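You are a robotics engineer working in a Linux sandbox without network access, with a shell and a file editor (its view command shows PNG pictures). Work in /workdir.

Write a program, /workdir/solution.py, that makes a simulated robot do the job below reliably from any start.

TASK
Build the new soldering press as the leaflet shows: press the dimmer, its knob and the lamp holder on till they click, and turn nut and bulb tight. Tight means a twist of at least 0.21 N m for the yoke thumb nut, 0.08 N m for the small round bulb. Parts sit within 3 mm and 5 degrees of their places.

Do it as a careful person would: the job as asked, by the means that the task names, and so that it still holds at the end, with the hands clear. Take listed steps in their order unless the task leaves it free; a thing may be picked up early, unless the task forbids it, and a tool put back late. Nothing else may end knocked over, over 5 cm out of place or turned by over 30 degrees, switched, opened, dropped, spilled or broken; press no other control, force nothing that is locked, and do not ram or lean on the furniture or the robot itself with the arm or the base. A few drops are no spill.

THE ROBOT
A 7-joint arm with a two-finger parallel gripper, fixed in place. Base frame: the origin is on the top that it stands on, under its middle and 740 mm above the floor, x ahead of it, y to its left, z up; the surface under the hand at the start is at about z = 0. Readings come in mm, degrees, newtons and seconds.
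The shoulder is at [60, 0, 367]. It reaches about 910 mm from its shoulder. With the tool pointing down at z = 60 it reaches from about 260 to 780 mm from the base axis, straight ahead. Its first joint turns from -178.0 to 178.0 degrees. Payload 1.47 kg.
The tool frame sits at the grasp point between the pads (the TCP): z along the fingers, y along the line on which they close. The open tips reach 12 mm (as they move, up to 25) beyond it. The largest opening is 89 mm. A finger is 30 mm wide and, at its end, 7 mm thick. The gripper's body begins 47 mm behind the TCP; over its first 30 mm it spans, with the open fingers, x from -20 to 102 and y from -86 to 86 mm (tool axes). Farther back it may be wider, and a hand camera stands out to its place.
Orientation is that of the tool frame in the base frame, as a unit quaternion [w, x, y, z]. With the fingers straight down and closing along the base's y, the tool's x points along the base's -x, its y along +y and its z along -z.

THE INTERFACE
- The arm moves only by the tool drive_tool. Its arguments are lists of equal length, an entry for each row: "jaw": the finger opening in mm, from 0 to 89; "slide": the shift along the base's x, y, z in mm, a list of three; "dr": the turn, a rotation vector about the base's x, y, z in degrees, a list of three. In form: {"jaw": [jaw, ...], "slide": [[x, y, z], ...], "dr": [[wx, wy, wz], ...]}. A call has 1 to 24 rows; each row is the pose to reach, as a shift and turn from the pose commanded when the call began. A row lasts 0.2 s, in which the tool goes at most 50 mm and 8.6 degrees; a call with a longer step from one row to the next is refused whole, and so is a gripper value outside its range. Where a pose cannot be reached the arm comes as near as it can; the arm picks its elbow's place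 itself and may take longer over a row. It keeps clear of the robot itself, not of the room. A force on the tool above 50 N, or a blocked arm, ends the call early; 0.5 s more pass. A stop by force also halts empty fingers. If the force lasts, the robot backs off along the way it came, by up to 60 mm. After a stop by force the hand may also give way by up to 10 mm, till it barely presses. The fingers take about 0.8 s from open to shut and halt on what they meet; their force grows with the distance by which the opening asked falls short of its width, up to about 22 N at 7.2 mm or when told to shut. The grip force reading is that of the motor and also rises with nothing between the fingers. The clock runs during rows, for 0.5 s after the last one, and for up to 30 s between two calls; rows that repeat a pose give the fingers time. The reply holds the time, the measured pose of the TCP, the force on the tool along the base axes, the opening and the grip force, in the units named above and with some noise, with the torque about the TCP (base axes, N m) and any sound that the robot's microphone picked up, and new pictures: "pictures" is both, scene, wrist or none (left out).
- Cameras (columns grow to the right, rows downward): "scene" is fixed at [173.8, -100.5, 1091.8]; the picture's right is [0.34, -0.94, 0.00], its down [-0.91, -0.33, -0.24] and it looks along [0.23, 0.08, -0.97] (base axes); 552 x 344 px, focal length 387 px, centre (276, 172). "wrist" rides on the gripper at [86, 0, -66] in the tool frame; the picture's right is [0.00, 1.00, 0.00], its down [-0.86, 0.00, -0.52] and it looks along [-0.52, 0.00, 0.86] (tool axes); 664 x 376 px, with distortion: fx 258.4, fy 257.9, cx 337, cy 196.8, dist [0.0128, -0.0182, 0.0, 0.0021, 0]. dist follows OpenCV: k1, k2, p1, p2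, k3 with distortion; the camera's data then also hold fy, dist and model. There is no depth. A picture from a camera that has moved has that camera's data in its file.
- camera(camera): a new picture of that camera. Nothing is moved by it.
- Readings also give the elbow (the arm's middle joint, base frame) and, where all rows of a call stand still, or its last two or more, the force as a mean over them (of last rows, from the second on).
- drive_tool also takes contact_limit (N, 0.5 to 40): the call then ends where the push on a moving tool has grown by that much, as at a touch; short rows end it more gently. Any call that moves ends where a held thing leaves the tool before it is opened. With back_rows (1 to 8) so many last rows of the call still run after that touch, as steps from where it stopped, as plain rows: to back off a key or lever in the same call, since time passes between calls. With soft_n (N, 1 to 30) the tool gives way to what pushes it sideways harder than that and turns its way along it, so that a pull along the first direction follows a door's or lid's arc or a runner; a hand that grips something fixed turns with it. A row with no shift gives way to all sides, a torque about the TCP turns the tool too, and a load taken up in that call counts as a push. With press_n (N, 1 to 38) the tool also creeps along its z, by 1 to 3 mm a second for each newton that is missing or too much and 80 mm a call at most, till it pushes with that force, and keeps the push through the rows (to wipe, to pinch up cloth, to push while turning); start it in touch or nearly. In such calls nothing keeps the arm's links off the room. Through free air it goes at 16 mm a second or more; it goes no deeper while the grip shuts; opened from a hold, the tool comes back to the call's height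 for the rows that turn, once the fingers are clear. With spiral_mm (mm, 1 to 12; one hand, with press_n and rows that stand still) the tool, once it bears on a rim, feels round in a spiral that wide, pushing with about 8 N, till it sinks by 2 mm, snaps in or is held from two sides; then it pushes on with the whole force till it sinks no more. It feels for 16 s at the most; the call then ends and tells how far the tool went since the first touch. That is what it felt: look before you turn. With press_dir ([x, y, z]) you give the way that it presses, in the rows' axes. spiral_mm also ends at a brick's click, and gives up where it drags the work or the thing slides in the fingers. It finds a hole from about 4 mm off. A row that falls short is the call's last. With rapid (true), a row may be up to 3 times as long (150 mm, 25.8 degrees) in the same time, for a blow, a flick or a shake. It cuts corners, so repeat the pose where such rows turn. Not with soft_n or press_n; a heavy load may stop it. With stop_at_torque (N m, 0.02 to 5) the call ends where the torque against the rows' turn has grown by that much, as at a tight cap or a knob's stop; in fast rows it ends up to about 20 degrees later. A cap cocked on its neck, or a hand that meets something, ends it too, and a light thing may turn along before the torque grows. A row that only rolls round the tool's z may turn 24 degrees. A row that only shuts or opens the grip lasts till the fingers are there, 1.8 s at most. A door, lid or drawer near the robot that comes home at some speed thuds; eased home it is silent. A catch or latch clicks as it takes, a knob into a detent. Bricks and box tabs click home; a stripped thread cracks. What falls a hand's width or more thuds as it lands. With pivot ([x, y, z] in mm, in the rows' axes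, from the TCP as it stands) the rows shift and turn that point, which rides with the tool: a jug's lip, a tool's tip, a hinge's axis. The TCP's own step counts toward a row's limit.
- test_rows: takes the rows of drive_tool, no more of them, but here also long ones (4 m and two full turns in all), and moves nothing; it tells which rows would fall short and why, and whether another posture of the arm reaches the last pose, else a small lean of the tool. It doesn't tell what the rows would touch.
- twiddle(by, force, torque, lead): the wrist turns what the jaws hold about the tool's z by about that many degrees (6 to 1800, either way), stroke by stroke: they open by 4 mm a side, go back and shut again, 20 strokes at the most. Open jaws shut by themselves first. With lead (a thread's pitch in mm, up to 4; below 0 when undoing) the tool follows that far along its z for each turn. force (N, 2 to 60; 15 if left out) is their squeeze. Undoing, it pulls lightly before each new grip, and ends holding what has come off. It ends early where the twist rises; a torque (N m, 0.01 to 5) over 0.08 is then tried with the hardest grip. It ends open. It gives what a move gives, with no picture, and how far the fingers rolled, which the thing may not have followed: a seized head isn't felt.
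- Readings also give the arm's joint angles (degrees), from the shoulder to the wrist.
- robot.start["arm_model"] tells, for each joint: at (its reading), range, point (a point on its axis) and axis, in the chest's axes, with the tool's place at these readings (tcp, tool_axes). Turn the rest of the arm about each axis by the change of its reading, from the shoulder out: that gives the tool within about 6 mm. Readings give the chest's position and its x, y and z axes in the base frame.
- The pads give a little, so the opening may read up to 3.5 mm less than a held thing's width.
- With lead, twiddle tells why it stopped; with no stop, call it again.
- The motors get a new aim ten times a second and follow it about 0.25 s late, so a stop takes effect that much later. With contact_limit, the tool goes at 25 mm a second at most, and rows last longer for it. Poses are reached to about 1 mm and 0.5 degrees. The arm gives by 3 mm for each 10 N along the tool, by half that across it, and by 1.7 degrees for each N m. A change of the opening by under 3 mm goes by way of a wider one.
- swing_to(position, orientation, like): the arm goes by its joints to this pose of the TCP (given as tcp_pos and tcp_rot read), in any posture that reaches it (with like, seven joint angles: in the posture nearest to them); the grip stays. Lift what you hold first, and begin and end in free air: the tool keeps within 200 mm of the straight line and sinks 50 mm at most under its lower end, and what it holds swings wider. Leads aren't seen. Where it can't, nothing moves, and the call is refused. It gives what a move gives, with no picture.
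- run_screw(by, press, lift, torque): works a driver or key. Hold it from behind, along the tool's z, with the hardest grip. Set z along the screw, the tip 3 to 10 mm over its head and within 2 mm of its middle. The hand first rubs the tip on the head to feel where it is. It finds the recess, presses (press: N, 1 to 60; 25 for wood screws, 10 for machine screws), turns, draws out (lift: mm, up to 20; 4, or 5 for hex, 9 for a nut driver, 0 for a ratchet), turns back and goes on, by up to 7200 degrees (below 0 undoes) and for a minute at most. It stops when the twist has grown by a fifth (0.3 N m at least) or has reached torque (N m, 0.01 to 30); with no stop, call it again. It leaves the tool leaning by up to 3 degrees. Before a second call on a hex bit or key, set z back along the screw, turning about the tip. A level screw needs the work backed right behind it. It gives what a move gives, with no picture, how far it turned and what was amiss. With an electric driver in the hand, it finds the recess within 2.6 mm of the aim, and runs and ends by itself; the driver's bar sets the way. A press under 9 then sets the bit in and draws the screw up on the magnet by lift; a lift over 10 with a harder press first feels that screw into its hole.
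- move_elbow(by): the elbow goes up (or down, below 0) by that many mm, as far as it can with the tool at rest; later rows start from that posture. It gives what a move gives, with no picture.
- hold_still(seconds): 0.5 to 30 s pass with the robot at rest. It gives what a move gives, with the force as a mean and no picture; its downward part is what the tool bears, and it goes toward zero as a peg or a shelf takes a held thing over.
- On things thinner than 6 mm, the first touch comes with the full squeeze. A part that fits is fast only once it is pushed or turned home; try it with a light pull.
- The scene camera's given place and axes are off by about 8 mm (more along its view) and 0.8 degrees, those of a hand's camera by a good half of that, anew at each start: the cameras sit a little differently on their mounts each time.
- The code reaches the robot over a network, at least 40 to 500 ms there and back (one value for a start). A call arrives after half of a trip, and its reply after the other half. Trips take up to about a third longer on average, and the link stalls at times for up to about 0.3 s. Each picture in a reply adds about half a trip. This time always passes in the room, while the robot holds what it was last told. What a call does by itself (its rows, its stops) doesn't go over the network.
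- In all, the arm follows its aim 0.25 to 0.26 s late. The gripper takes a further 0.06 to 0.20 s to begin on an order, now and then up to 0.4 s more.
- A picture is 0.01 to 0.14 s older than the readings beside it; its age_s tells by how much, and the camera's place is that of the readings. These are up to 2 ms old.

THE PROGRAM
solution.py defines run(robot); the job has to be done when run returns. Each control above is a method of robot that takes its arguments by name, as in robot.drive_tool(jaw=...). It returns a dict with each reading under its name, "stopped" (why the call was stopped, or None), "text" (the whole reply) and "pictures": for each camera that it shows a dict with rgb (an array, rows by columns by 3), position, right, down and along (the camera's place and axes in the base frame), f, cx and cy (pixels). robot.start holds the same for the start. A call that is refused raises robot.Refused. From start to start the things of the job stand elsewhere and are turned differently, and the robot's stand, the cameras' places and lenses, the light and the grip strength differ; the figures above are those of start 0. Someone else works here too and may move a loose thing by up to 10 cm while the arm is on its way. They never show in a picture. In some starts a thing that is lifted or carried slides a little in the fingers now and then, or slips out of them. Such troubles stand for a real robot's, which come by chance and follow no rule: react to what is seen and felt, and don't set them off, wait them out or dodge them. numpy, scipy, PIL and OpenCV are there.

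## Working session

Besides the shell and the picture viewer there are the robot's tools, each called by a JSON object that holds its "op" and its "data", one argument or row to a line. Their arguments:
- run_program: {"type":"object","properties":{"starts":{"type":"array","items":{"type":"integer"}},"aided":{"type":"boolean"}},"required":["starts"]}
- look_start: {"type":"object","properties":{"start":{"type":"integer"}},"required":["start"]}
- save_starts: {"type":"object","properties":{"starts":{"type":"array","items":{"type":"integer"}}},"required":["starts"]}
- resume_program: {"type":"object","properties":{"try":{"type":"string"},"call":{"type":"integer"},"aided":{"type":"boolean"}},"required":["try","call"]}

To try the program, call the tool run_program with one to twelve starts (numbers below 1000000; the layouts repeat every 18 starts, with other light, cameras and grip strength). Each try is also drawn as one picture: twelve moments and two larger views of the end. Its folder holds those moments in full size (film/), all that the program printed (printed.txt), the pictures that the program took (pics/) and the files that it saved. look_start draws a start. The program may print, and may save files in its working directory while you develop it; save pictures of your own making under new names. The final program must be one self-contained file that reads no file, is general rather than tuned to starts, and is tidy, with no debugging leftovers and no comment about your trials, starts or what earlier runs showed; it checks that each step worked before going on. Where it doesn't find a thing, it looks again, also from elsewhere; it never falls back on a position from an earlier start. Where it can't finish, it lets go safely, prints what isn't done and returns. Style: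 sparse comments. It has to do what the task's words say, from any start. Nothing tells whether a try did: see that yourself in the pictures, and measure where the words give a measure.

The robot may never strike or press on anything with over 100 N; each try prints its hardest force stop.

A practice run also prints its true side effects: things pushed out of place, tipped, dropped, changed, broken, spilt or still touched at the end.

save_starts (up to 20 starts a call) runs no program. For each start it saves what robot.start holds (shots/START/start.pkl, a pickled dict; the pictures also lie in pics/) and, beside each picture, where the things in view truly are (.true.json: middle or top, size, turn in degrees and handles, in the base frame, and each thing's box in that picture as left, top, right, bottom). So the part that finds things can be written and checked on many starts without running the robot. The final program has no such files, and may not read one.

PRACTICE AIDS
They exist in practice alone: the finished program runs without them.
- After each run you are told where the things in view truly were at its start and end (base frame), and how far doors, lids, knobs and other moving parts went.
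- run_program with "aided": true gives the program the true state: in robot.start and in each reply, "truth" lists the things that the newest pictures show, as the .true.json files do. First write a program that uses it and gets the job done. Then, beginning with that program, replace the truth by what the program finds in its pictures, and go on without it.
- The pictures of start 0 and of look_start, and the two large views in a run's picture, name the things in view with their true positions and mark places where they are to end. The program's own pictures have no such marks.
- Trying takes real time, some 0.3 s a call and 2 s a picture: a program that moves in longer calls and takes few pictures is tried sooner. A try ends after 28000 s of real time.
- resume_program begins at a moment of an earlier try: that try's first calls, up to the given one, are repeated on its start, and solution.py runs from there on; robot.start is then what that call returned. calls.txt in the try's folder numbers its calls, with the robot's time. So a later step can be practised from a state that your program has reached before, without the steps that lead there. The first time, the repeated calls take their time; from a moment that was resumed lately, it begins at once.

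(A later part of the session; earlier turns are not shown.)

```bash
cd /workdir; ls; wc -l src/*.py dev/*.py; cat dev/build.py
```

```text
dev
pics
runs
shots
solution.py
src
start0
v
    92 src/10_geometry.py
   202 src/20_shapes.py
   203 src/30_parts.py
   148 src/40_kinematics.py
   211 src/45_fitting.py
    72 src/47_search.py
   204 src/50_arm.py
   304 src/55_watch.py
   200 src/60_grasp.py
   116 src/65_handle.py
   150 src/68_mount.py
   133 src/69_screw.py
   142 src/70_job.py
     6 dev/allscenes.py
    47 dev/arm0.py
    33 dev/base0.py
    13 dev/build.py
    15 dev/cam.py
    15 dev/crops.py
    18 dev/dragtest.py
    92 dev/exp1.py
    28 dev/exp2.py
    24 dev/exp3.py
    26 dev/exp4.py
    70 dev/exp5.py
    96 dev/exp6.py
    15 dev/exp7.py
    41 dev/exp8.py
    11 dev/fk0.py
    15 dev/gripview.py
    28 dev/inject.py
   233 dev/k.py
    13 dev/leaf.py
   101 dev/lib.py
    12 dev/m1.py
    30 dev/m2.py
    33 dev/m3.py
    37 dev/m4.py
    22 dev/m5.py
    45 dev/measure.py
     8 dev/mont.py
    21 dev/skip.py
     9 dev/sub.py
    47 dev/survey0.py
    12 dev/t1.py
    20 dev/t10.py
    15 dev/t11.py
    23 dev/t12.py
    16 dev/t13.py
    10 dev/t14.py
    20 dev/t15.py
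    16 dev/t16.py
    16 dev/t17.py
     7 dev/t18.py
    18 dev/t19.py
    10 dev/t2.py
    18 dev/t20.py
    12 dev/t21.py
    15 dev/t22.py
    22 dev/t23.py
    15 dev/t24.py
    19 dev/t25.py
    15 dev/t26.py
     9 dev/t27.py
     8 dev/t28.py
     9 dev/t29.py
     8 dev/t3.py
     9 dev/t4.py
    16 dev/t5.py
    22 dev/t6.py
    16 dev/t7.py
    17 dev/t8.py
    20 dev/t9.py
    73 dev/wrap.py
  3887 total
"""build.py [final] | [resume RUN START STEP] [extra dev file ...]"""
import sys,glob,pickle,re,ast
args=sys.argv[1:]; files=sorted(glob.glob('/workdir/src/*.py')); tail=''
if args[:1]==['resume']:
    marks=pickle.load(open('/workdir/runs/%03d_start%s/marks.pkl'%(int(args[1]),args[2]),'rb'))
    m=[m for m in marks if (m['kind']=='state' and m['name']==args[3]) or str(m['call'])==args[3]][0]
    tail='RESUME = %r\n'%pickle.dumps(m['state']); print('resume at call',m['call']); args=args[4:]
final='final' in args
extra=[f'/workdir/dev/{a}.py' for a in args if a!='final']+([] if final else ['/workdir/dev/wrap.py'])
text='\n\n\n'.join(open(f).read().strip('\n') for f in files+extra)+'\n'+tail
if final:
    text=''.join(l for l in text.splitlines(True) if not l.lstrip().startswith(('note(','checkpoint(','keep('))).replace('restore(builder) or ','')
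open('/workdir/solution.py','w').write(text); compile(text,'solution.py','exec'); print(len(text.splitlines()),'lines')
```

```bash
cd /workdir; cat src/10_geometry.py src/20_shapes.py src/30_parts.py
```

```text
"""Builds the soldering press. Lengths are in mm, angles in degrees, poses are 4 x 4 matrices."""
from collections import namedtuple
from contextlib import contextmanager, suppress
from functools import cached_property
from itertools import product

import cv2
import numpy as np
from scipy.spatial.transform import Rotation

X, Y, Z = np.eye(3)


def unit(v):
    v = np.asarray(v, float)
    return v / np.maximum(np.linalg.norm(v, axis=-1, keepdims=True), 1e-9)


def shift(*v):
    T = np.eye(4)
    T[:3, 3] = np.ravel(v)
    return T


def turn(axis, angle=1.0):
    T = np.eye(4)
    T[:3, :3] = cv2.Rodrigues(np.radians(np.asarray(axis, float) * angle))[0]
    return T


def frame(x, y, z, origin=(0, 0, 0)):
    T = shift(origin)
    T[:3, :3] = np.array([x, y, z]).T
    return T


def inv(T):
    out = np.eye(4)
    out[:3, :3] = T[:3, :3].T
    out[:3, 3] = -T[:3, :3].T @ T[:3, 3]
    return out


def apply(T, points):
    return np.asarray(points, float) @ T[:3, :3].T + T[:3, 3]


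def rotvec(T):
    return Rotation.from_matrix(T[..., :3, :3]).as_rotvec(degrees=True)


def about(point, T):
    return shift(point) @ T @ shift(-np.asarray(point, float))


def gap(A, B):
    """Distance and angle between two poses."""
    return np.linalg.norm(A[:3, 3] - B[:3, 3]), np.linalg.norm(rotvec(A @ inv(B)))


def blend(A, B, share):
    T = turn(rotvec(B @ inv(A)), share) @ A
    T[:3, 3] = A[:3, 3] + share * (B[:3, 3] - A[:3, 3])
    return T


def line(A, B, step=20.0, angle=5.0):
    d, a = gap(A, B)
    n = max(1, int(np.ceil(max(d / step, a / angle))))
    return [blend(A, B, (i + 1) / n) for i in range(n)]


def angle_between(a, b):
    return np.degrees(np.arccos(np.clip(unit(a) @ unit(b), -1, 1)))


def swing_onto(a, b):
    """The least turn that takes direction a to direction b."""
    axis = np.cross(a, b)
    if np.linalg.norm(axis) < 1e-9:
        axis = np.cross(a, X if abs(a[0]) < 0.9 else Y)
    return turn(unit(axis), angle_between(a, b))


def heading(T):
    return np.degrees(np.arctan2(T[1, 0], T[0, 0]))


def compass(angle):
    return np.array([np.cos(np.radians(angle)), np.sin(np.radians(angle)), 0.0])


# ---------------------------------------------------------------- shapes

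CORNERS = np.array([(x, y, z) for x in (-1, 1) for y in (-1, 1) for z in (-1, 1)])


def block(x, y, z):
    low, high = np.array([x, y, z], float).T
    return shift((low + high) / 2), (high - low) / 2, False


def post(r, z, x=0.0, y=0.0):
    return shift(x, y, sum(z) / 2), np.array([r, r, (z[1] - z[0]) / 2]), True


def moved(T, blocks, grow=0.0):
    return [(T @ B, half + grow, is_round) for B, half, is_round in blocks]


class Shape:
    """Edges and outlines to look for in pictures, and the blocks that make up the body."""

    def __init__(self, pitch=2.5, cover=1.0):
        self.pitch = pitch
        self.cover = cover  # the share of its outline that an open coil fills
        self.creases = np.zeros((0, 12))  # point, direction, normals of the two faces
        self.flanks = np.zeros((0, 6))  # axis x, y, height, radius, normal's radial and axial part
        self.domes = []
        self.blocks = []
        self.holes = []
        self.coats = {}

    def steps(self, length, least=1):
        n = max(least, int(length / self.pitch + 0.37))
        return (np.arange(n)[:, None] + 0.5) / n

    def crease(self, *columns):
        self.creases = np.vstack([self.creases, np.hstack(np.broadcast_arrays(*columns))])

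    def edge(self, a, b, one, other):
        a, b = np.array(a, float), np.array(b, float)
        self.crease(a + self.steps(np.linalg.norm(b - a)) * (b - a), unit(b - a), one, other)

    def ring(self, r, z, x=0.0, y=0.0, one=(0, 1), other=(0, 1)):
        a = 2 * np.pi * self.steps(2 * np.pi * r, 12)
        out = np.cos(a) * X + np.sin(a) * Y
        self.crease(r * out + (x, y, z), np.cross(Z, out), one[0] * out + one[1] * Z, other[0] * out + other[1] * Z)
        return self

    def bore(self, r, z, x=0.0, y=0.0, ends=(0, 1)):
        self.holes.append(post(r, z, x, y))
        for end in ends:
            self.ring(r, z[end], x, y, (0, 2 * end - 1), (0, 2 * end - 1))
        return self

    def paint(self, colour):
        """Gives this colour to the blocks that have none yet."""
        for i in range(len(self.blocks)):
            self.coats.setdefault(i, colour)
        return self

    @cached_property
    def bounds(self):
        points = np.vstack([self.creases[:, :3]] + [apply(T, CORNERS * half) for T, half, _ in self.blocks])
        return np.array([points.min(0), points.max(0)])

    @property
    def middle(self):
        return self.bounds.mean(0)

    @cached_property
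    def balls(self):
        """Spheres that roughly fill the body."""
        found = []
        for T, half, is_round in self.blocks:
            r = half[0] if is_round and half[2] > half[0] else min(half.min(), 8)
            axes = [np.linspace(r - h, h - r, int(np.ceil(2 * (h - r) / max(r, 6))) + 1) for h in half]
            p = np.stack(np.meshgrid(*axes), -1).reshape(-1, 3)
            if is_round:
                p[:, :2] *= np.minimum(1, (half[0] - r) / (np.hypot(p[:, :1], p[:, 1:2]) + 1e-9))
            found.append(np.column_stack([apply(T, p), np.full(len(p), r)]))
        return np.vstack(found)

    @cached_property
    def spots(self):
        """Points on the painted faces: place, normal, colour."""
        rng, found = np.random.default_rng(0), [np.zeros((0, 9))]
        for i, colour in self.coats.items():
            T, half, is_round = self.blocks[i]
            areas = np.array([half[1] * half[2], half[0] * half[2], half[0] * half[1]])
            n = int(8 * areas.sum() / self.pitch ** 2 / 3) + 1
            normal = np.eye(3)[rng.choice(3, n, p=areas / areas.sum())] * rng.choice((-1, 1), (n, 1))
            p = np.where(normal, normal * half, rng.uniform(-1, 1, (n, 3)) * np.maximum(half - 1.5, 0))
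            if is_round:
                out, side = unit(rng.normal(size=(n, 3)) * (1, 1, 0)), normal[:, 2:] == 0
                p = out * np.where(side, half[0], (half[0] - 1.5) * np.sqrt(rng.random((n, 1)))) + p * Z
                normal = np.where(side, out, normal)
            p = apply(T, p)
            others = self.blocks[:i] + self.blocks[i + 1:] + self.holes
            free = clearance(np.column_stack([p + normal, np.zeros(n)])[:, None], others) > 0.9
            found.append(np.hstack([p, normal @ T[:3, :3].T, np.tile(colour, (n, 1))])[free])
        return np.vstack(found)

    def prism(self, corners, z, foot=True):
        corners = np.column_stack([corners, np.zeros(len(corners))])
        sides = unit(np.cross(np.roll(corners, -1, 0) - corners, Z))
        for i, a in enumerate(corners):
            b = corners[(i + 1) % len(corners)]
            self.edge(a + z[1] * Z, b + z[1] * Z, sides[i], Z)
            if foot:
                self.edge(a + z[0] * Z, b + z[0] * Z, sides[i], -Z)
                self.edge(a + z[0] * Z, a + z[1] * Z, sides[i], sides[i - 1])
        return self

    def box(self, x, y, z, foot=True):
        self.blocks.append(block(x, y, z))
        return self.prism([(x[0], y[0]), (x[1], y[0]), (x[1], y[1]), (x[0], y[1])], z, foot)

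    def tee(self, half_bar, half_depth, half_stem, stem_end, height):
        a, b, c = half_bar, half_depth, half_stem
        side = np.sign(stem_end)
        corners = side * np.array([(-a, -b), (a, -b), (a, b), (c, b), (c, abs(stem_end)), (-c, abs(stem_end)),
                                   (-c, b), (-a, b)])
        self.blocks += [block((-a, a), (-b, b), (0, height)), block((-c, c), sorted((0, stem_end)), (0, height))]
        return self.prism(corners, (0, height))

    def lathe(self, profile, x=0.0, y=0.0, rims=None):
        """A round body from (radius, height) pairs, bottom to top. Its sharp bends, or those named, are edges."""
        p = np.array([(0, profile[0][1])] + list(profile) + [(0, profile[-1][1])], float)
        along = np.diff(p, axis=0)
        normal = unit(along[:, ::-1] * (1, -1))
        for i in range(len(along)):
            if (i and normal[i] @ normal[i - 1] < 0.8) if rims is None else i in rims:
                self.ring(p[i, 0], p[i, 1], x, y, normal[i - 1], normal[i])
            if along[i, 1] > 0:
                spots = p[i] + self.steps(np.linalg.norm(along[i])) * along[i]
                self.flanks = np.vstack([self.flanks] + [(x, y, z, r, *normal[i]) for r, z in spots])
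                self.blocks.append(post(min(p[i:i + 2, 0]), p[i:i + 2, 1], x, y))
        return self

    def dome(self, r, z, lowest):
        self.domes.append((r, z, lowest))
        self.blocks += [post(0.8 * r, (z - 0.6 * r, z + 0.6 * r)), post(0.98 * r, (z - 0.2 * r, z + 0.2 * r))]
        return self

    def add(self, other, T):
        creases = np.hstack([apply(T, other.creases[:, :3])] +
                            [other.creases[:, k:k + 3] @ T[:3, :3].T for k in (3, 6, 9)])
        self.creases = np.vstack([self.creases, creases])
        self.flanks = np.vstack([self.flanks, np.hstack([apply(T, other.flanks[:, :3]), other.flanks[:, 3:]])])
        self.blocks += moved(T, other.blocks)
        return self

    def contour(self, eye):
        """Points on the edges, the directions across them, and which face the eye."""
        c = self.creases
        sight = unit(eye - c[:, :3])
        facing = np.column_stack([(c[:, 6:9] * sight).sum(1), (c[:, 9:] * sight).sum(1)])
        points, across = [c[:, :3]], [unit(np.cross(c[:, 3:6], sight))]
        shown = [(facing.max(1) > 0.08) & (np.abs((c[:, 3:6] * sight).sum(1)) < 0.95)]
        f = self.flanks
        d = eye - f[:, :3]
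        cos = (f[:, 3] - f[:, 5] * d[:, 2] / f[:, 4]) / np.maximum(np.hypot(d[:, 0], d[:, 1]), 1e-6)
        for side in (-1, 1):
            a = (np.arctan2(d[:, 1], d[:, 0]) + side * np.arccos(np.clip(cos, -1, 1)))[:, None]
            out = np.cos(a) * X + np.sin(a) * Y
            points.append(f[:, :3] + f[:, 3:4] * out)
            across.append(f[:, 4:5] * out + f[:, 5:] * Z)
            shown.append((np.abs(cos) < 0.95) & (np.abs(unit(d)[:, 2]) < 0.975))
        for r, z, lowest in self.domes:
            d = eye - z * Z
            lean = r / np.linalg.norm(d)
            a = 2 * np.pi * self.steps(2 * np.pi * r)
            out = apply(swing_onto(Z, d), np.sqrt(1 - lean ** 2) * (np.cos(a) * X + np.sin(a) * Y) + lean * Z)
            points.append(z * Z + r * out)
            across.append(out)
            shown.append(points[-1][:, 2] > lowest)
        return np.vstack(points), np.vstack(across), np.concatenate(shown)


def hidden(points, eye, blocks):
    """Which points have a block between them and the eye."""
    if not blocks or not len(points):
        return np.zeros(len(points), bool)
    T, half, is_round = (np.array(column) for column in zip(*blocks))
    middle = points.mean(0)
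    sight = unit(eye - middle)
    offset = T[:, :3, 3] - middle
    off_line = np.linalg.norm(offset - np.maximum(offset @ sight, 0)[:, None] * sight, axis=1)
    near = off_line < np.linalg.norm(half, axis=1) + np.linalg.norm(points - middle, axis=1).max()
    T, half, is_round = T[near], half[near][:, None], is_round[near]
    p = (points - T[:, None, :3, 3]) @ T[:, :3, :3]
    d = (eye - T[:, None, :3, 3]) @ T[:, :3, :3] - p + 1e-7
    a, b = (-half - p) / d, (half - p) / d
    enter, leave = np.minimum(a, b).max(2), np.maximum(a, b).min(2)
    p, d, r = p[is_round, :, :2], d[is_round, :, :2], half[is_round, :, 0]
    dd, pd = (d * d).sum(2), (p * d).sum(2)
    root = np.sqrt(np.maximum(pd * pd - dd * ((p * p).sum(2) - r * r), 0))
    enter[is_round] = np.maximum(enter[is_round], (-pd - root) / dd)
    leave[is_round] = np.minimum(leave[is_round], (-pd + root) / dd)
    return (np.maximum(enter, 0) + 1e-4 < np.minimum(leave, 1)).any(0)


# ---------------------------------------------------------------- the kit

YELLOW, STEEL, ALLOY, BRASS = (210, 170, 90), (100, 98, 95), (190, 188, 180), (165, 132, 50)
BRICK, RED, ORANGE, BROWN = (159, 84, 59), (188, 58, 50), (225, 143, 40), (85, 58, 48)
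CREAM, WHITE, GREEN, PINE = (225, 214, 193), (226, 219, 206), (85, 154, 97), (215, 165, 107)
BLUED = (50, 54, 68)
PLATE = 20.4


class Thing:
    """Something on the bench. Its place is kept in the frame of what carries it."""

    def __init__(self, name, shape):
        self.name, self.shape = name, shape
        self.parent = self.local = None

    @property
    def pose(self):
        return self.local if self.parent is None else self.parent.pose @ self.local

    @pose.setter
    def pose(self, T):
        self.put(T, self.parent)

    def put(self, T, parent=None):
        self.parent, self.local = parent, T if parent is None else inv(parent.pose) @ T

    @property
    def middle(self):
        return apply(self.pose, self.shape.middle)

    @property
    def blocks(self):
        return [] if self.local is None else moved(self.pose, self.shape.blocks)


class Part(Thing):
    """turns: how many ways round it looks the same, 0 if it is round. lies: the tilts it can come to rest in.

    grips: closing axis, width, middle and half size of the faces that the pads may touch.
    least: the score from which it counts as seen; thin and pale parts score more by chance.
    ends: the shapes of its ends, if these look alike from afar.
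    """

    def __init__(self, name, shape, turns, lies, grips, least=0.45, ends=()):
        super().__init__(name, shape)
        self.turns, self.grips, self.least, self.ends = turns, grips, least, ends
        self.spins = np.array([turn(Z, a) for a in range(0, 360, 360 // (turns or 24))])
        self.rests = [self.resting(axis, angle) for axis, angle in [(X, 0)] + lies]
        self.lost_at, self.ghost = None, []

    def resting(self, axis, angle):
        T = turn(axis, angle)
        heights = list(apply(T, self.shape.creases[:, :3])[:, 2]) + [T[2, 2] * z - r for r, z, _ in self.shape.domes]
        return shift(*-apply(T, self.shape.middle)[:2], -min(heights)) @ T

    def levelled(self, T):
        """The pose without the slight tilt of a fit; a round part that lies has its x level."""
        z = T[:3, 2]
        if z[2] > 0.995 and self.shape.bounds[1, 2] < 100:
            return about(apply(T, self.shape.middle), swing_onto(z, Z)) @ T
        if not self.turns and abs(z[2]) < 0.995:
            x = unit(np.cross(Z, z))
            return frame(x, np.cross(z, x), z, T[:3, 3])
        return T

    def yaws(self, rest, step):
        upright = abs(rest[2, 2]) > 0.999
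        return [0] if upright and not self.turns else np.arange(0, 360 / (self.turns if upright else 1), step)


def base_shape():
    s = Shape(3).box((-110, 110), (-75, 75), (0, PLATE), foot=False).paint(YELLOW)
    for x in (-42, 42):
        s.lathe([(16.7, PLATE), (16.7, 23.5), (10.6, 23.5), (10.6, 56)], x, 12).bore(5.7, (20, 56), x, 12, [1])
    for x, y, a, b, top in ((0, -36, 20.5, 15.5, 27.5), (-80, -34, 15.5, 27.5, 26.3)):
        corners = np.array([(-1, -1), (1, -1), (1, 1), (-1, 1)])
        s.prism(corners * (a + 3, b + 3) + (x, y), (PLATE, top)).prism(corners[::-1] * (a, b) + (x, y), (PLATE, top))
        for k in (-1, 1):
            s.blocks += [block(sorted((x + k * a, x + k * (a + 3))), (y - b - 3, y + b + 3), (20, top)),
                         block((x - a, x + a), sorted((y + k * b, y + k * (b + 3))), (20, top))]
    s.lathe([(18.6, PLATE), (18.6, 31.6)], 82.2, -35.8).bore(8.4, (20, 31.6), 82.2, -35.8, [1])
    return s.box((-24.7, 24.7), (43.3, 70.7), (PLATE, 200)).lathe([(3.8, 200), (3.8, 230)], 0, 57)


def stand_shape():
    return Shape(3).box((-52, 52), (-130, 130), (0, 30)).lathe([(12, 30), (12, 130)], 0, 100)


def rack_shape():
    return Shape(3).box((-27, 27), (-100, 100), (0, 28)).ring(12.3, 28, 0, -70).ring(8.3, 28).ring(13.3, 28, 0, 70)


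def leaflet_shape():
    s, normal = Shape(6), unit((0, -268, 145))
    corners = np.array([(-210.5, 0, 0), (210.5, 0, 0), (210.5, 145, 268), (-210.5, 145, 268)])
    for a, b in zip(corners, np.roll(corners, -1, 0)):
        s.edge(a, b, normal, normal)
    s.blocks = (moved(turn(X, 61.6), [block((-210, 210), (2, 305), (-8, -0.5))])
                + moved(shift(0, 192, 0) @ turn(X, 105), [block((-210, 210), (0, 230), (0, 40))])
                + [block((-210, 210), (8, 192), (0, 3))])
    return s


def kit():
    anvil = Shape(2).box((-19.6, 19.6), (-14.6, 14.6), (0, 30)).paint(STEEL)
    nest = Shape(2).box((-20, -6.5), (-13, 13), (0, 12)).box((6.5, 20), (-13, 13), (0, 12))
    nest.blocks.append(block((-20, 20), (-13, 13), (0, 9.7)))
    carriage = Shape(3).tee(58, 14, 22, -70, 34).bore(12.3, (0, 34), 0, -48).paint(PINE)
    yoke = Shape(3).tee(56, 13, 16, 60, 12).bore(4.6, (0, 12), 0, 45).paint(ALLOY)
    for k in (-1, 1):
        anvil.lathe([(2.5, 30), (2.5, 36), (1.3, 38)], 14 * k)
        nest.bore(2.8, (0, 12), 14 * k).paint(BRICK)
        nest.edge((-6.5, 13 * k, 9.7), (6.5, 13 * k, 9.7), k * Y, Z)
        nest.edge((-6.5, 13 * k, 0), (6.5, 13 * k, 0), k * Y, -Z)
        carriage.bore(6.3, (0, 34), 42 * k)
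        yoke.bore(4.5, (0, 12), 42 * k)
    dimmer = Shape(2).box((-15, 15), (-27, 27), (0, 20)).paint(CREAM)
    dimmer.box((-10.7, 10.7), (14.5, 24.6), (20, 27.7)).paint(GREEN).lathe([(3, 20), (3, 32)], 0, -11)
    knob = Shape(2).lathe([(11, 0), (11, 16.6), (9.4, 18)]).bore(3.2, (0, 12), ends=[0]).paint(RED)
    holder = Shape(2).lathe([(7, 0), (7, 10.4)]).paint(BRASS)
    holder.lathe([(17.5, 10.4), (17.5, 42)]).bore(13.4, (20, 42), ends=[1]).paint(BROWN)
    bulb = Shape(2).lathe([(10, 0), (12.5, 6), (12.5, 19), (14.6, 21), (16.2, 26), (17.4, 32), (19.5, 38)], rims=[1])
    bulb.dome(22.3, 51.3, 38).paint(WHITE)
    rod = Shape(3).lathe([(6, 0), (6, 180), (4, 180), (4, 193), (2, 197)])
    rod_ends = [Shape(1).lathe([(4.6, 0), (6, 1.4), (6, 17)], rims=[1]),
                Shape(1).lathe([(4, 180), (4, 193), (2, 197)], rims=[3]).ring(6, 180, one=(1, 0))]
    spacer = Shape(2).lathe([(10.4, 0), (10.4, 26)]).bore(6.5, (0, 26)).paint(WHITE)
    spring = Shape(2, 0.75).lathe([(8.6, 1.2), (8.6, 39.2)]).paint(BLUED)
    nut = Shape(2).lathe([(8, 0), (8, 5), (14.8, 5), (14.8, 16)]).bore(4.4, (0, 16)).paint(BRASS)
    guard = Shape(2).lathe([(11.7, 0), (11.7, 21), (20, 21), (20, 32)]).bore(8.5, (0, 32)).paint(ORANGE)
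    iron = Shape(3).lathe([(8, 0), (8, 94), (13, 94), (13, 155), (10.5, 194), (6.5, 194), (6.5, 204)])

    def barrel(width, low, high):
        return [(X, width, (0, 0, (low + high) / 2), (0, 0, (high - low) / 2))]

    def brick(x, y, z):
        return [(X, x, (0, 0, z / 2), (0, y / 2, z / 2)), (Y, y, (0, 0, z / 2), (x / 2, 0, z / 2))]

    def tee(stem, bar, middle, reach, z):
        return [(X, stem, (0, middle, z / 2), (0, reach, z / 2))] + [
            (Y, bar, (x, 0, z / 2), (16, 0, z / 2)) for x in (-40, 40)]

    side, over = (X, 90), (X, 180)
    parts = [Part('anvil', anvil, 2, [side, (Y, 90), (X, 152)], brick(40, 30, 30)),
             Part('nest', nest, 2, [side, (Y, 90), over], brick(40, 26, 12)),
             Part('dimmer', dimmer, 1, [(Y, 90), (Y, -90), side, (X, -90), (Y, 146), (Y, -146)], brick(30, 54, 20),
                  0.6),
             Part('knob', knob, 0, [side, over], barrel(22, 0, 16.6)),
             Part('holder', holder, 0, [side, over, (X, 45)], barrel(36, 11, 42)),
             Part('bulb', bulb, 0, [(X, 78)], barrel(44.6, 51.3, 51.3)),
             Part('carriage', carriage, 1, [(X, -90)], tee(44, 28, -42, 27, 34), 0.6),
             Part('yoke', yoke, 1, [side], tee(32, 26, 37, 23, 12), 0.6),
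             Part('nut', nut, 0, [side], barrel(29.8, 5, 16)),
             Part('guard', guard, 0, [(X, 69), side, over], barrel(40, 21, 32)),
             Part('iron', iron, 0, [side], barrel(26, 100, 160), 0.6)]
    for k in ('left', 'right'):
        parts += [Part(k + ' rod', rod, 0, [side], barrel(12, 90, 180), 0.58, rod_ends),
                  Part(k + ' spacer', spacer, 0, [side], barrel(20.8, 0, 26), 0.55),
                  Part(k + ' spring', spring, 0, [side], barrel(19, 0, 40), 0.6)]
    return {part.name: part for part in parts}


STAND_PLACES = {'left rod': (-28, 25, 4), 'right rod': (28, 25, 4), 'left spring': (-28, -40, 30),
                'right spring': (28, -40, 30), 'left spacer': (-28, -100, 30), 'right spacer': (28, -100, 30),
                'iron': (0, 100, 36)}
RACK_PLACES = {'guard': (0, -70, 8), 'holder': (0, 0, 17.6), 'bulb': (0, 70, 8)}


Thread = namedtuple('Thread', 'pitch torque')


class Step:
    """The part's seat on what carries it; the heights over it of the rims on the way, and those for letting go.

    play: how far off its hole the part may be and still go in.
    """

    def __init__(self, part, parent, seat, rims, release=(0, 2.5), play=0.7, click=False, slides=False, thread=None,
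                 covers=None):
        self.part, self.parent, self.seat, self.rims, self.play = part, parent, shift(seat), rims, play
        self.release, self.click, self.slides, self.thread = np.array(release), click, slides, thread
        self.covers = covers or parent


STEPS = {step.part: step for step in [
    Step('anvil', 'base', (0, -36, PLATE), [7]),
    Step('nest', 'anvil', (0, 0, 30), [8]),
    Step('dimmer', 'base', (-80, -34, PLATE), [6], click=True),
    Step('knob', 'dimmer', (0, -11, 20), [12], (5, 7.5), click=True),
    Step('holder', 'base', (82.2, -35.8, 21.2), [10.4], click=True),
    Step('bulb', 'holder', (0, 0, 21), [21], (12, 17), 1.8, thread=Thread(3.6, 0.1)),
    Step('left rod', 'base', (-42, 12, PLATE), [35.6]),
    Step('right rod', 'base', (42, 12, PLATE), [35.6]),
    Step('left spacer', 'left rod', (0, 0, 35.6), [161.4, 144.4], slides=True),
    Step('right spacer', 'right rod', (0, 0, 35.6), [161.4, 144.4], slides=True),
    Step('left spring', 'left rod', (0, 0, 61.6), [135.4, 118.4], slides=True),
    Step('right spring', 'right rod', (0, 0, 61.6), [135.4, 118.4], slides=True),
    Step('carriage', 'base', (0, 12, 122), [95.4, 78.4]),
    Step('yoke', 'base', (0, 12, 200), [30, 17.4], covers='carriage'),
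    Step('nut', 'base', (0, 57, 212), [18], (6, 9), thread=Thread(1.25, 0.28), covers='yoke'),
    Step('guard', 'carriage', (0, -48, 13), [21]),
    Step('iron', 'guard', (0, 0, -62), [94])]}
```

```bash
cd /workdir; cat src/45_fitting.py src/47_search.py
```

```text
# ---------------------------------------------------------------- fitting shapes to pictures

def finger_blocks(opening):
    y, z = opening / 2, tip_reach(opening)
    one = [((-16.5, 16.5), (y - 0.6, y + 8), (z - 18, z + 1.2)), ((-17, 17), (y - 0.6, y + 15), (z - 45, z - 15)),
           ((-20, 20), (y - 1, y + 26), (z - 60, z - 38)), ((-20, 20), (y - 6, y + 44), (z - 100, z - 54))]
    return [block(x, sorted(side * np.array(ys)), zs) for x, ys, zs in one for side in (-1, 1)]


def likeness(rgb, colour):
    """How well pixels match a colour, from 0 to 1, whatever the shade or the glare."""
    def hue(c):
        r, g, b = np.moveaxis(np.log(c + 25), -1, 0)
        return (r - g) / 0.085, (b - g) / 0.13, (r + g) / 0.6

    seen = hue(np.asarray(rgb, np.float32))
    misses = [sum((a - b) ** 2 for a, b in zip(seen, hue(np.hypot(colour, glare, dtype=np.float32))))
              for glare in (0, 45, 75)]
    return np.exp(-0.5 * np.min(misses, 0))


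class Lens:
    """Corrections to a camera's given place and to its colours."""

    def __init__(self):
        self.mount, self.drift, self.gain = np.eye(4), np.eye(4), np.ones(3, np.float32)
        self.pairs = [np.eye(3, 7)]

    def compare(self, place, tool):
        """Learns how far, along the base's axes, the given places lie off those that the arm's readings imply."""
        self.pairs.append(np.column_stack([tool[:3, :3], np.eye(3), place - (tool @ CAMERA)[:3, 3]]))
        rows = np.vstack(self.pairs)
        self.drift = shift(-np.linalg.lstsq(rows[:, :6], rows[:, 6], rcond=None)[0][3:])


class View:
    def __init__(self, picture, lens, tool=None, opening=89.0):
        self.rgb = picture['rgb']
        self.given = frame(picture['right'], picture['down'], picture['along'], picture['position'])
        self.lens = lens
        self.focus = np.array([picture['f'], picture.get('fy', picture['f'])])
        self.centre = np.array([picture['cx'], picture['cy']]) - 0.5
        self.dist = picture.get('dist', np.zeros(5))
        self.size = np.array(self.rgb.shape[1::-1])
        self.tool = tool
        self.fingers = [] if tool is None else moved(tool, finger_blocks(opening))
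        self.tone = cv2.GaussianBlur(np.sqrt(self.rgb.astype(np.float32) + 6) * 16, (0, 0), 0.6)

    @property
    def camera(self):
        return self.lens.drift @ self.given @ self.lens.mount

    @property
    def eye(self):
        return self.camera[:3, 3]

    def project(self, points):
        p = apply(inv(self.camera), points)
        depth = np.maximum(p[..., 2], 1)
        x, y = np.clip(p[..., 0] / depth, -2, 2), np.clip(p[..., 1] / depth, -2, 2)
        k1, k2, p1, p2, k3 = self.dist
        r2 = x * x + y * y
        s = np.minimum(r2, 2.6)
        g = 1 + s * (k1 + s * (k2 + s * k3))
        bent = np.stack([x * g + 2 * p1 * x * y + p2 * (r2 + 2 * x * x),
                         y * g + 2 * p2 * x * y + p1 * (r2 + 2 * y * y)], -1)
        return self.centre + self.focus * bent

    def inside(self, pixels, margin=3):
        return ((pixels > margin) & (pixels < self.size - 1 - margin)).all(-1)

    def sample(self, image, pixels):
        return cv2.remap(image, pixels.astype(np.float32), None, cv2.INTER_LINEAR, borderMode=cv2.BORDER_REPLICATE)

    def on_plane(self, pixels, height):
        flat = (np.asarray(pixels, float) - self.centre) / self.focus
        rays = np.concatenate([flat, np.ones(flat.shape[:-1] + (1,))], -1) @ self.camera[:3, :3].T
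        return self.eye + rays * (height - self.eye[2]) / np.minimum(rays[..., 2:], -1e-3)

    def open_sight(self, screens):
        """1 where neither the fingers nor the screens are in the picture."""
        mask = np.ones(self.rgb.shape[:2], np.float32)
        for T, half, _ in self.fingers + list(screens):
            corners = apply(T, CORNERS * half)
            ahead = apply(inv(self.camera), corners)[:, 2] > 5
            if ahead.sum() > 2:
                cv2.fillConvexPoly(mask, cv2.convexHull(self.project(corners[ahead]).astype(np.int32)), 0)
        return mask

    def visible(self, shape, T, screens=()):
        points, across, shown = shape.contour(apply(inv(T), self.eye))
        points, across = apply(T, points), across @ T[:3, :3].T
        shown &= self.inside(self.project(points))
        own = moved(T, shape.blocks, -0.25)
        shown[shown] = ~hidden(points[shown], self.eye, own + self.fingers + list(screens))
        return points[shown], across[shown], shown

    def colours(self, shape, T, screens=()):
        """The colours seen on the shape's upward faces, and those it is painted with."""
        points, normals = apply(T, shape.spots[:, :3]), shape.spots[:, 3:6] @ T[:3, :3].T
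        shown = (normals[:, 2] > (0.5 if shape.cover == 1 else -1)) & self.inside(self.project(points))
        shown &= (normals * unit(self.eye - points)).sum(1) > 0.35
        shown[shown] = ~hidden((points + normals)[shown], self.eye,
                               moved(T, shape.blocks) + self.fingers + list(screens))
        columns, rows = np.round(self.project(points[shown])).astype(int).T
        return self.rgb[rows, columns] * self.lens.gain, shape.spots[shown, 6:]

    def edges_near(self, points, across, reach):
        """Offsets (px) and strengths of the edges found across each point, and how the offset moves with it."""
        pixels = self.project(points)
        slope = np.stack([self.project(points + 0.1 * e) - pixels for e in np.eye(3)], 2) * 10
        along = unit(np.einsum('nij,nj->ni', slope, np.cross(across, unit(self.eye - points))))
        normal = along[:, ::-1] * (1, -1)
        offsets = np.arange(-reach - 1.5, reach + 1.6, 0.5)
        track = pixels[:, None] + offsets[:, None] * normal[:, None]
        left, middle, right = (self.sample(self.tone, track + s * along[:, None]) for s in (-1.2, 0, 1.2))
        mean = (left + middle + right) / 3
        step = np.linalg.norm(mean[:, 2:] - mean[:, :-2], axis=2)
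        sideways = np.linalg.norm(left - right, axis=2)[:, 1:-1] / 2.4
        a, b, c = step[:, :-2], step[:, 1:-1], step[:, 2:]
        peak = (b >= a) & (b > c)
        where = offsets[2:-2] + 0.25 * (a - c) / np.minimum(a - 2 * b + c, -1e-6) * peak
        clean = np.maximum(b - 2 * sideways[:, 1:-1], 0)
        strength = peak * clean ** 2 / (clean ** 2 + 25) * (0.5 + 0.5 * b / (step.max(1, keepdims=True) + 1e-6))
        return where, strength, np.einsum('ni,nij->nj', normal, slope)


def pulls(where, strength, offset, width):
    """Each point's distance to its likeliest edge, and the trust in it."""
    miss = where - offset[:, None]
    weight = strength * np.exp(-0.5 * (miss / width) ** 2)
    total = weight.sum(1)
    return (weight * miss).sum(1) / (total + 1e-9), weight.max(1) * np.minimum(total / (total + 0.02), 1)


class Fit:
    def __init__(self, pose, support, count, spread):
        self.pose, self.support, self.count, self.spread = pose, support, count, spread


def fit(shape, start, views, slack, screens=(), axes=np.eye(4), pivot=None, widths=(4, 2, 1, 0.6)):
    """The pose near the start at which the shape's edges lie on the pictures' edges.

    slack holds the expected errors of the start: three shifts and three turns along the given axes.
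    """
    pivot = apply(start, shape.creases[:, :3].mean(0)) if pivot is None else pivot
    basis = np.kron(np.eye(2), axes[:3, :3]) * np.multiply(slack, [1, 1, 1] + [np.pi / 180] * 3)
    x, T = np.zeros(6), start
    for width in widths:
        rows, found = [], []
        for view in views:
            points, across, _ = view.visible(shape, T, screens)
            if len(points) > 3:
                where, strength, slope = view.edges_near(points, across, np.ceil(2.2 * width))
                rows.append(np.hstack([slope, np.cross(points - pivot - basis[:3] @ x, slope)]) @ basis)
                found.append((where, strength))
        if not rows:
            return Fit(start, 0.0, 0, np.array(slack, float))
        J, dx = np.vstack(rows), np.zeros(6)
        where, strength = (np.vstack(column) for column in zip(*found))
        for _ in range(6):
            miss, trust = pulls(where, strength, J @ dx, width)
            W = J.T * trust / (0.6 + 0.35 * width) ** 2
            H = W @ J + np.eye(6)
            dx = dx + np.linalg.solve(H, W @ miss - x - dx)
        x = x + dx
        twist = basis @ x
        T = shift(twist[:3]) @ about(pivot, turn(np.degrees(twist[3:]))) @ start
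    trust = pulls(where, strength, J @ dx, 0.8)[1]
    return Fit(T, trust.mean(), len(trust), np.sqrt(np.diag(np.linalg.inv(H))) * slack)


def colour_match(shape, T, views, screens=()):
    seen, painted = (np.vstack(column) for column in zip(*(view.colours(shape, T, screens) for view in views)))
    coats = [(painted == colour).all(1) for colour in np.unique(painted, axis=0)]
    shares = [likeness(seen[coat], painted[coat][0]).mean() for coat in coats]
    trust = min(1, len(seen) / 10)
    return trust * np.average(shares, weights=np.sqrt(np.sum(coats, 1))) + 0.5 * (1 - trust) if coats else 0.5


def calibrate(things, views, lens, widths):
    """Fits the camera's mount together with the places of things that stand on the bench."""
    poses = [T for _, T in things]
    slack = np.array([5, 5, 10, 0.015, 0.015, 0.015] + [30, 30, 0.5, 0.2] * len(things))
    x = np.zeros(len(slack))
    for width in widths:
        rows, found = [], []
        for view in views:
            for k, ((shape, _), T) in enumerate(zip(things, poses)):
                others = sum((moved(P, s.blocks) for (s, _), P in zip(things, poses) if P is not T), [])
                points, across, _ = view.visible(shape, T, others)
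                if len(points) > 3:
                    where, strength, slope = view.edges_near(points, across, np.ceil(2.2 * width))
                    R = view.camera[:3, :3]
                    J = np.zeros((len(points), len(slack)))
                    J[:, :6] = -np.hstack([slope @ R, np.cross(points - view.eye, slope) @ R])
                    J[:, 6 + 4 * k:10 + 4 * k] = np.column_stack([slope, np.cross(points - T[:3, 3], slope)[:, 2]])
                    rows.append(J * slack)
                    found.append((where, strength))
        J, dx = np.vstack(rows), np.zeros(len(slack))
        where, strength = (np.vstack(column) for column in zip(*found))
        for _ in range(6):
            miss, trust = pulls(where, strength, J @ dx, width)
            W = J.T * trust / (0.6 + 0.35 * width) ** 2
            dx = dx + np.linalg.solve(W @ J + np.eye(len(slack)), W @ miss - x - dx)
        x, step = x + dx, dx * slack
        lens.mount = lens.mount @ shift(step[:3]) @ turn(np.degrees(step[3:6]))
        poses = [shift(s[:3]) @ T @ turn(Z, np.degrees(s[3])) for s, T in zip(step[6:].reshape(-1, 4), poses)]
    return poses, pulls(where, strength, J @ dx, 0.8)[1].mean()


# ---------------------------------------------------------------- searching the bench

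def thinned(rows, count):
    return rows[np.linspace(0, len(rows) - 1, min(len(rows), count)).astype(int)]


class Chart:
    """The edges and colours that several views show, laid flat at any height over a stretch of the bench."""
    MARGIN = 70

    def __init__(self, views, T, half, cell=2.0, screens=(), rise=4.0):
        self.views, self.T, self.step = views, T, np.array([cell, cell, rise])
        xs, ys = (np.arange(-h, h + 0.1, cell) for h in half)
        self.grid = np.stack(np.broadcast_arrays(xs, ys[:, None], 0.0), -1)
        self.images = [np.dstack([cv2.GaussianBlur(view.tone, (0, 0), 0.4 * cell * view.focus[0] / view.eye[2]),
                                  view.open_sight(screens)]) for view in views]
        self.maps = {}

    def lay(self, level):
        points = apply(self.T, self.grid + level * self.step * Z).astype(np.float32)
        sums, total = np.zeros(points.shape[:2] + (5,), np.float32), 1e-4
        for view, image in zip(self.views, self.images):
            flat = cv2.remap(image, view.project(points).astype(np.float32), None, cv2.INTER_LINEAR)
            sight = view.eye.astype(np.float32) - points
            weight = cv2.erode(flat[..., 3], None) * (sight[..., 2] ** 2 / (sight * sight).sum(2)) ** 2
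            gx, gy = (cv2.Sobel(flat[..., :3], -1, i, 1 - i, scale=1 / 8) for i in (1, 0))
            a, b = (gx * gx - gy * gy).sum(2), 2 * (gx * gy).sum(2)
            size = np.hypot(a, b) + 40
            rgb = np.maximum((flat[..., :3] / 16) ** 2 - 6, 0) * view.lens.gain
            sums += np.dstack([a / size, b / size, rgb]) * weight[..., None]
            total = total + weight
        self.maps[level, 'rgb'] = sums[..., 2:] / total[..., None]
        for k in (0, 1):
            self.maps[level, k] = np.pad(sums[..., k] / (total + 0.15), self.MARGIN)

    def map(self, level, key):
        """Edges by twice their bearing (key 0 and 1), or the likeness to a colour."""
        if (level, 'rgb') not in self.maps:
            self.lay(level)
        if (level, key) not in self.maps:
            self.maps[level, key] = np.pad(likeness(self.maps[level, 'rgb'], key), self.MARGIN)
        return self.maps[level, key]

    def search(self, shape, rest, yaws, count=4, apart=12.0):
        """The poses in which the shape, seen from above, fits best."""
        h, w = self.grid.shape[:2]
        best, which = np.full((h, w), -1, np.float32), np.zeros((h, w))
        eye = apply(inv(rest), 1e5 * Z)
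        points, across, shown = shape.contour(eye)
        shown[shown] = ~hidden(points[shown], eye, moved(np.eye(4), shape.blocks, -0.25))
        edges = thinned(np.hstack([points, across])[shown], 120)
        spots = shape.spots[shape.spots[:, 3:6] @ rest[2, :3] > 0.5]
        spots = thinned(spots[~hidden(spots[:, :3] + spots[:, 3:6], eye, shape.blocks)], 24)
        for yaw in yaws:
            T = turn(Z, yaw) @ rest
            normals = edges[:, 3:] @ T[:3, :3].T
            twice = 2 * np.arctan2(normals[:, 1], normals[:, 0])
            keys = [0] * len(edges) + [1] * len(edges) + [tuple(colour) for colour in spots[:, 6:]]
            shares = np.concatenate([np.cos(twice) / len(edges), np.sin(twice) / len(edges),
                                     np.full(len(spots), 0.5 / max(len(spots), 1))])
            cells = np.round(apply(T, np.vstack([edges[:, :3], edges[:, :3], spots[:, :3]])) / self.step).astype(int)
            score = np.zeros((h, w), np.float32)
            for (i, j, level), key, share in zip(cells + (self.MARGIN, self.MARGIN, 0), keys, shares):
                cv2.scaleAdd(self.map(level, key)[j:j + h, i:i + w], share, score, score)
            which[score > best] = yaw
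            np.maximum(best, score, best)
        found = []
        for _ in range(count):
            j, i = np.unravel_index(best.argmax(), best.shape)
            found.append((best[j, i], self.T @ shift(self.grid[j, i]) @ turn(Z, which[j, i]) @ rest))
            cv2.circle(best, (int(i), int(j)), int(apart / self.step[0]), -1, -1)
        return found
```

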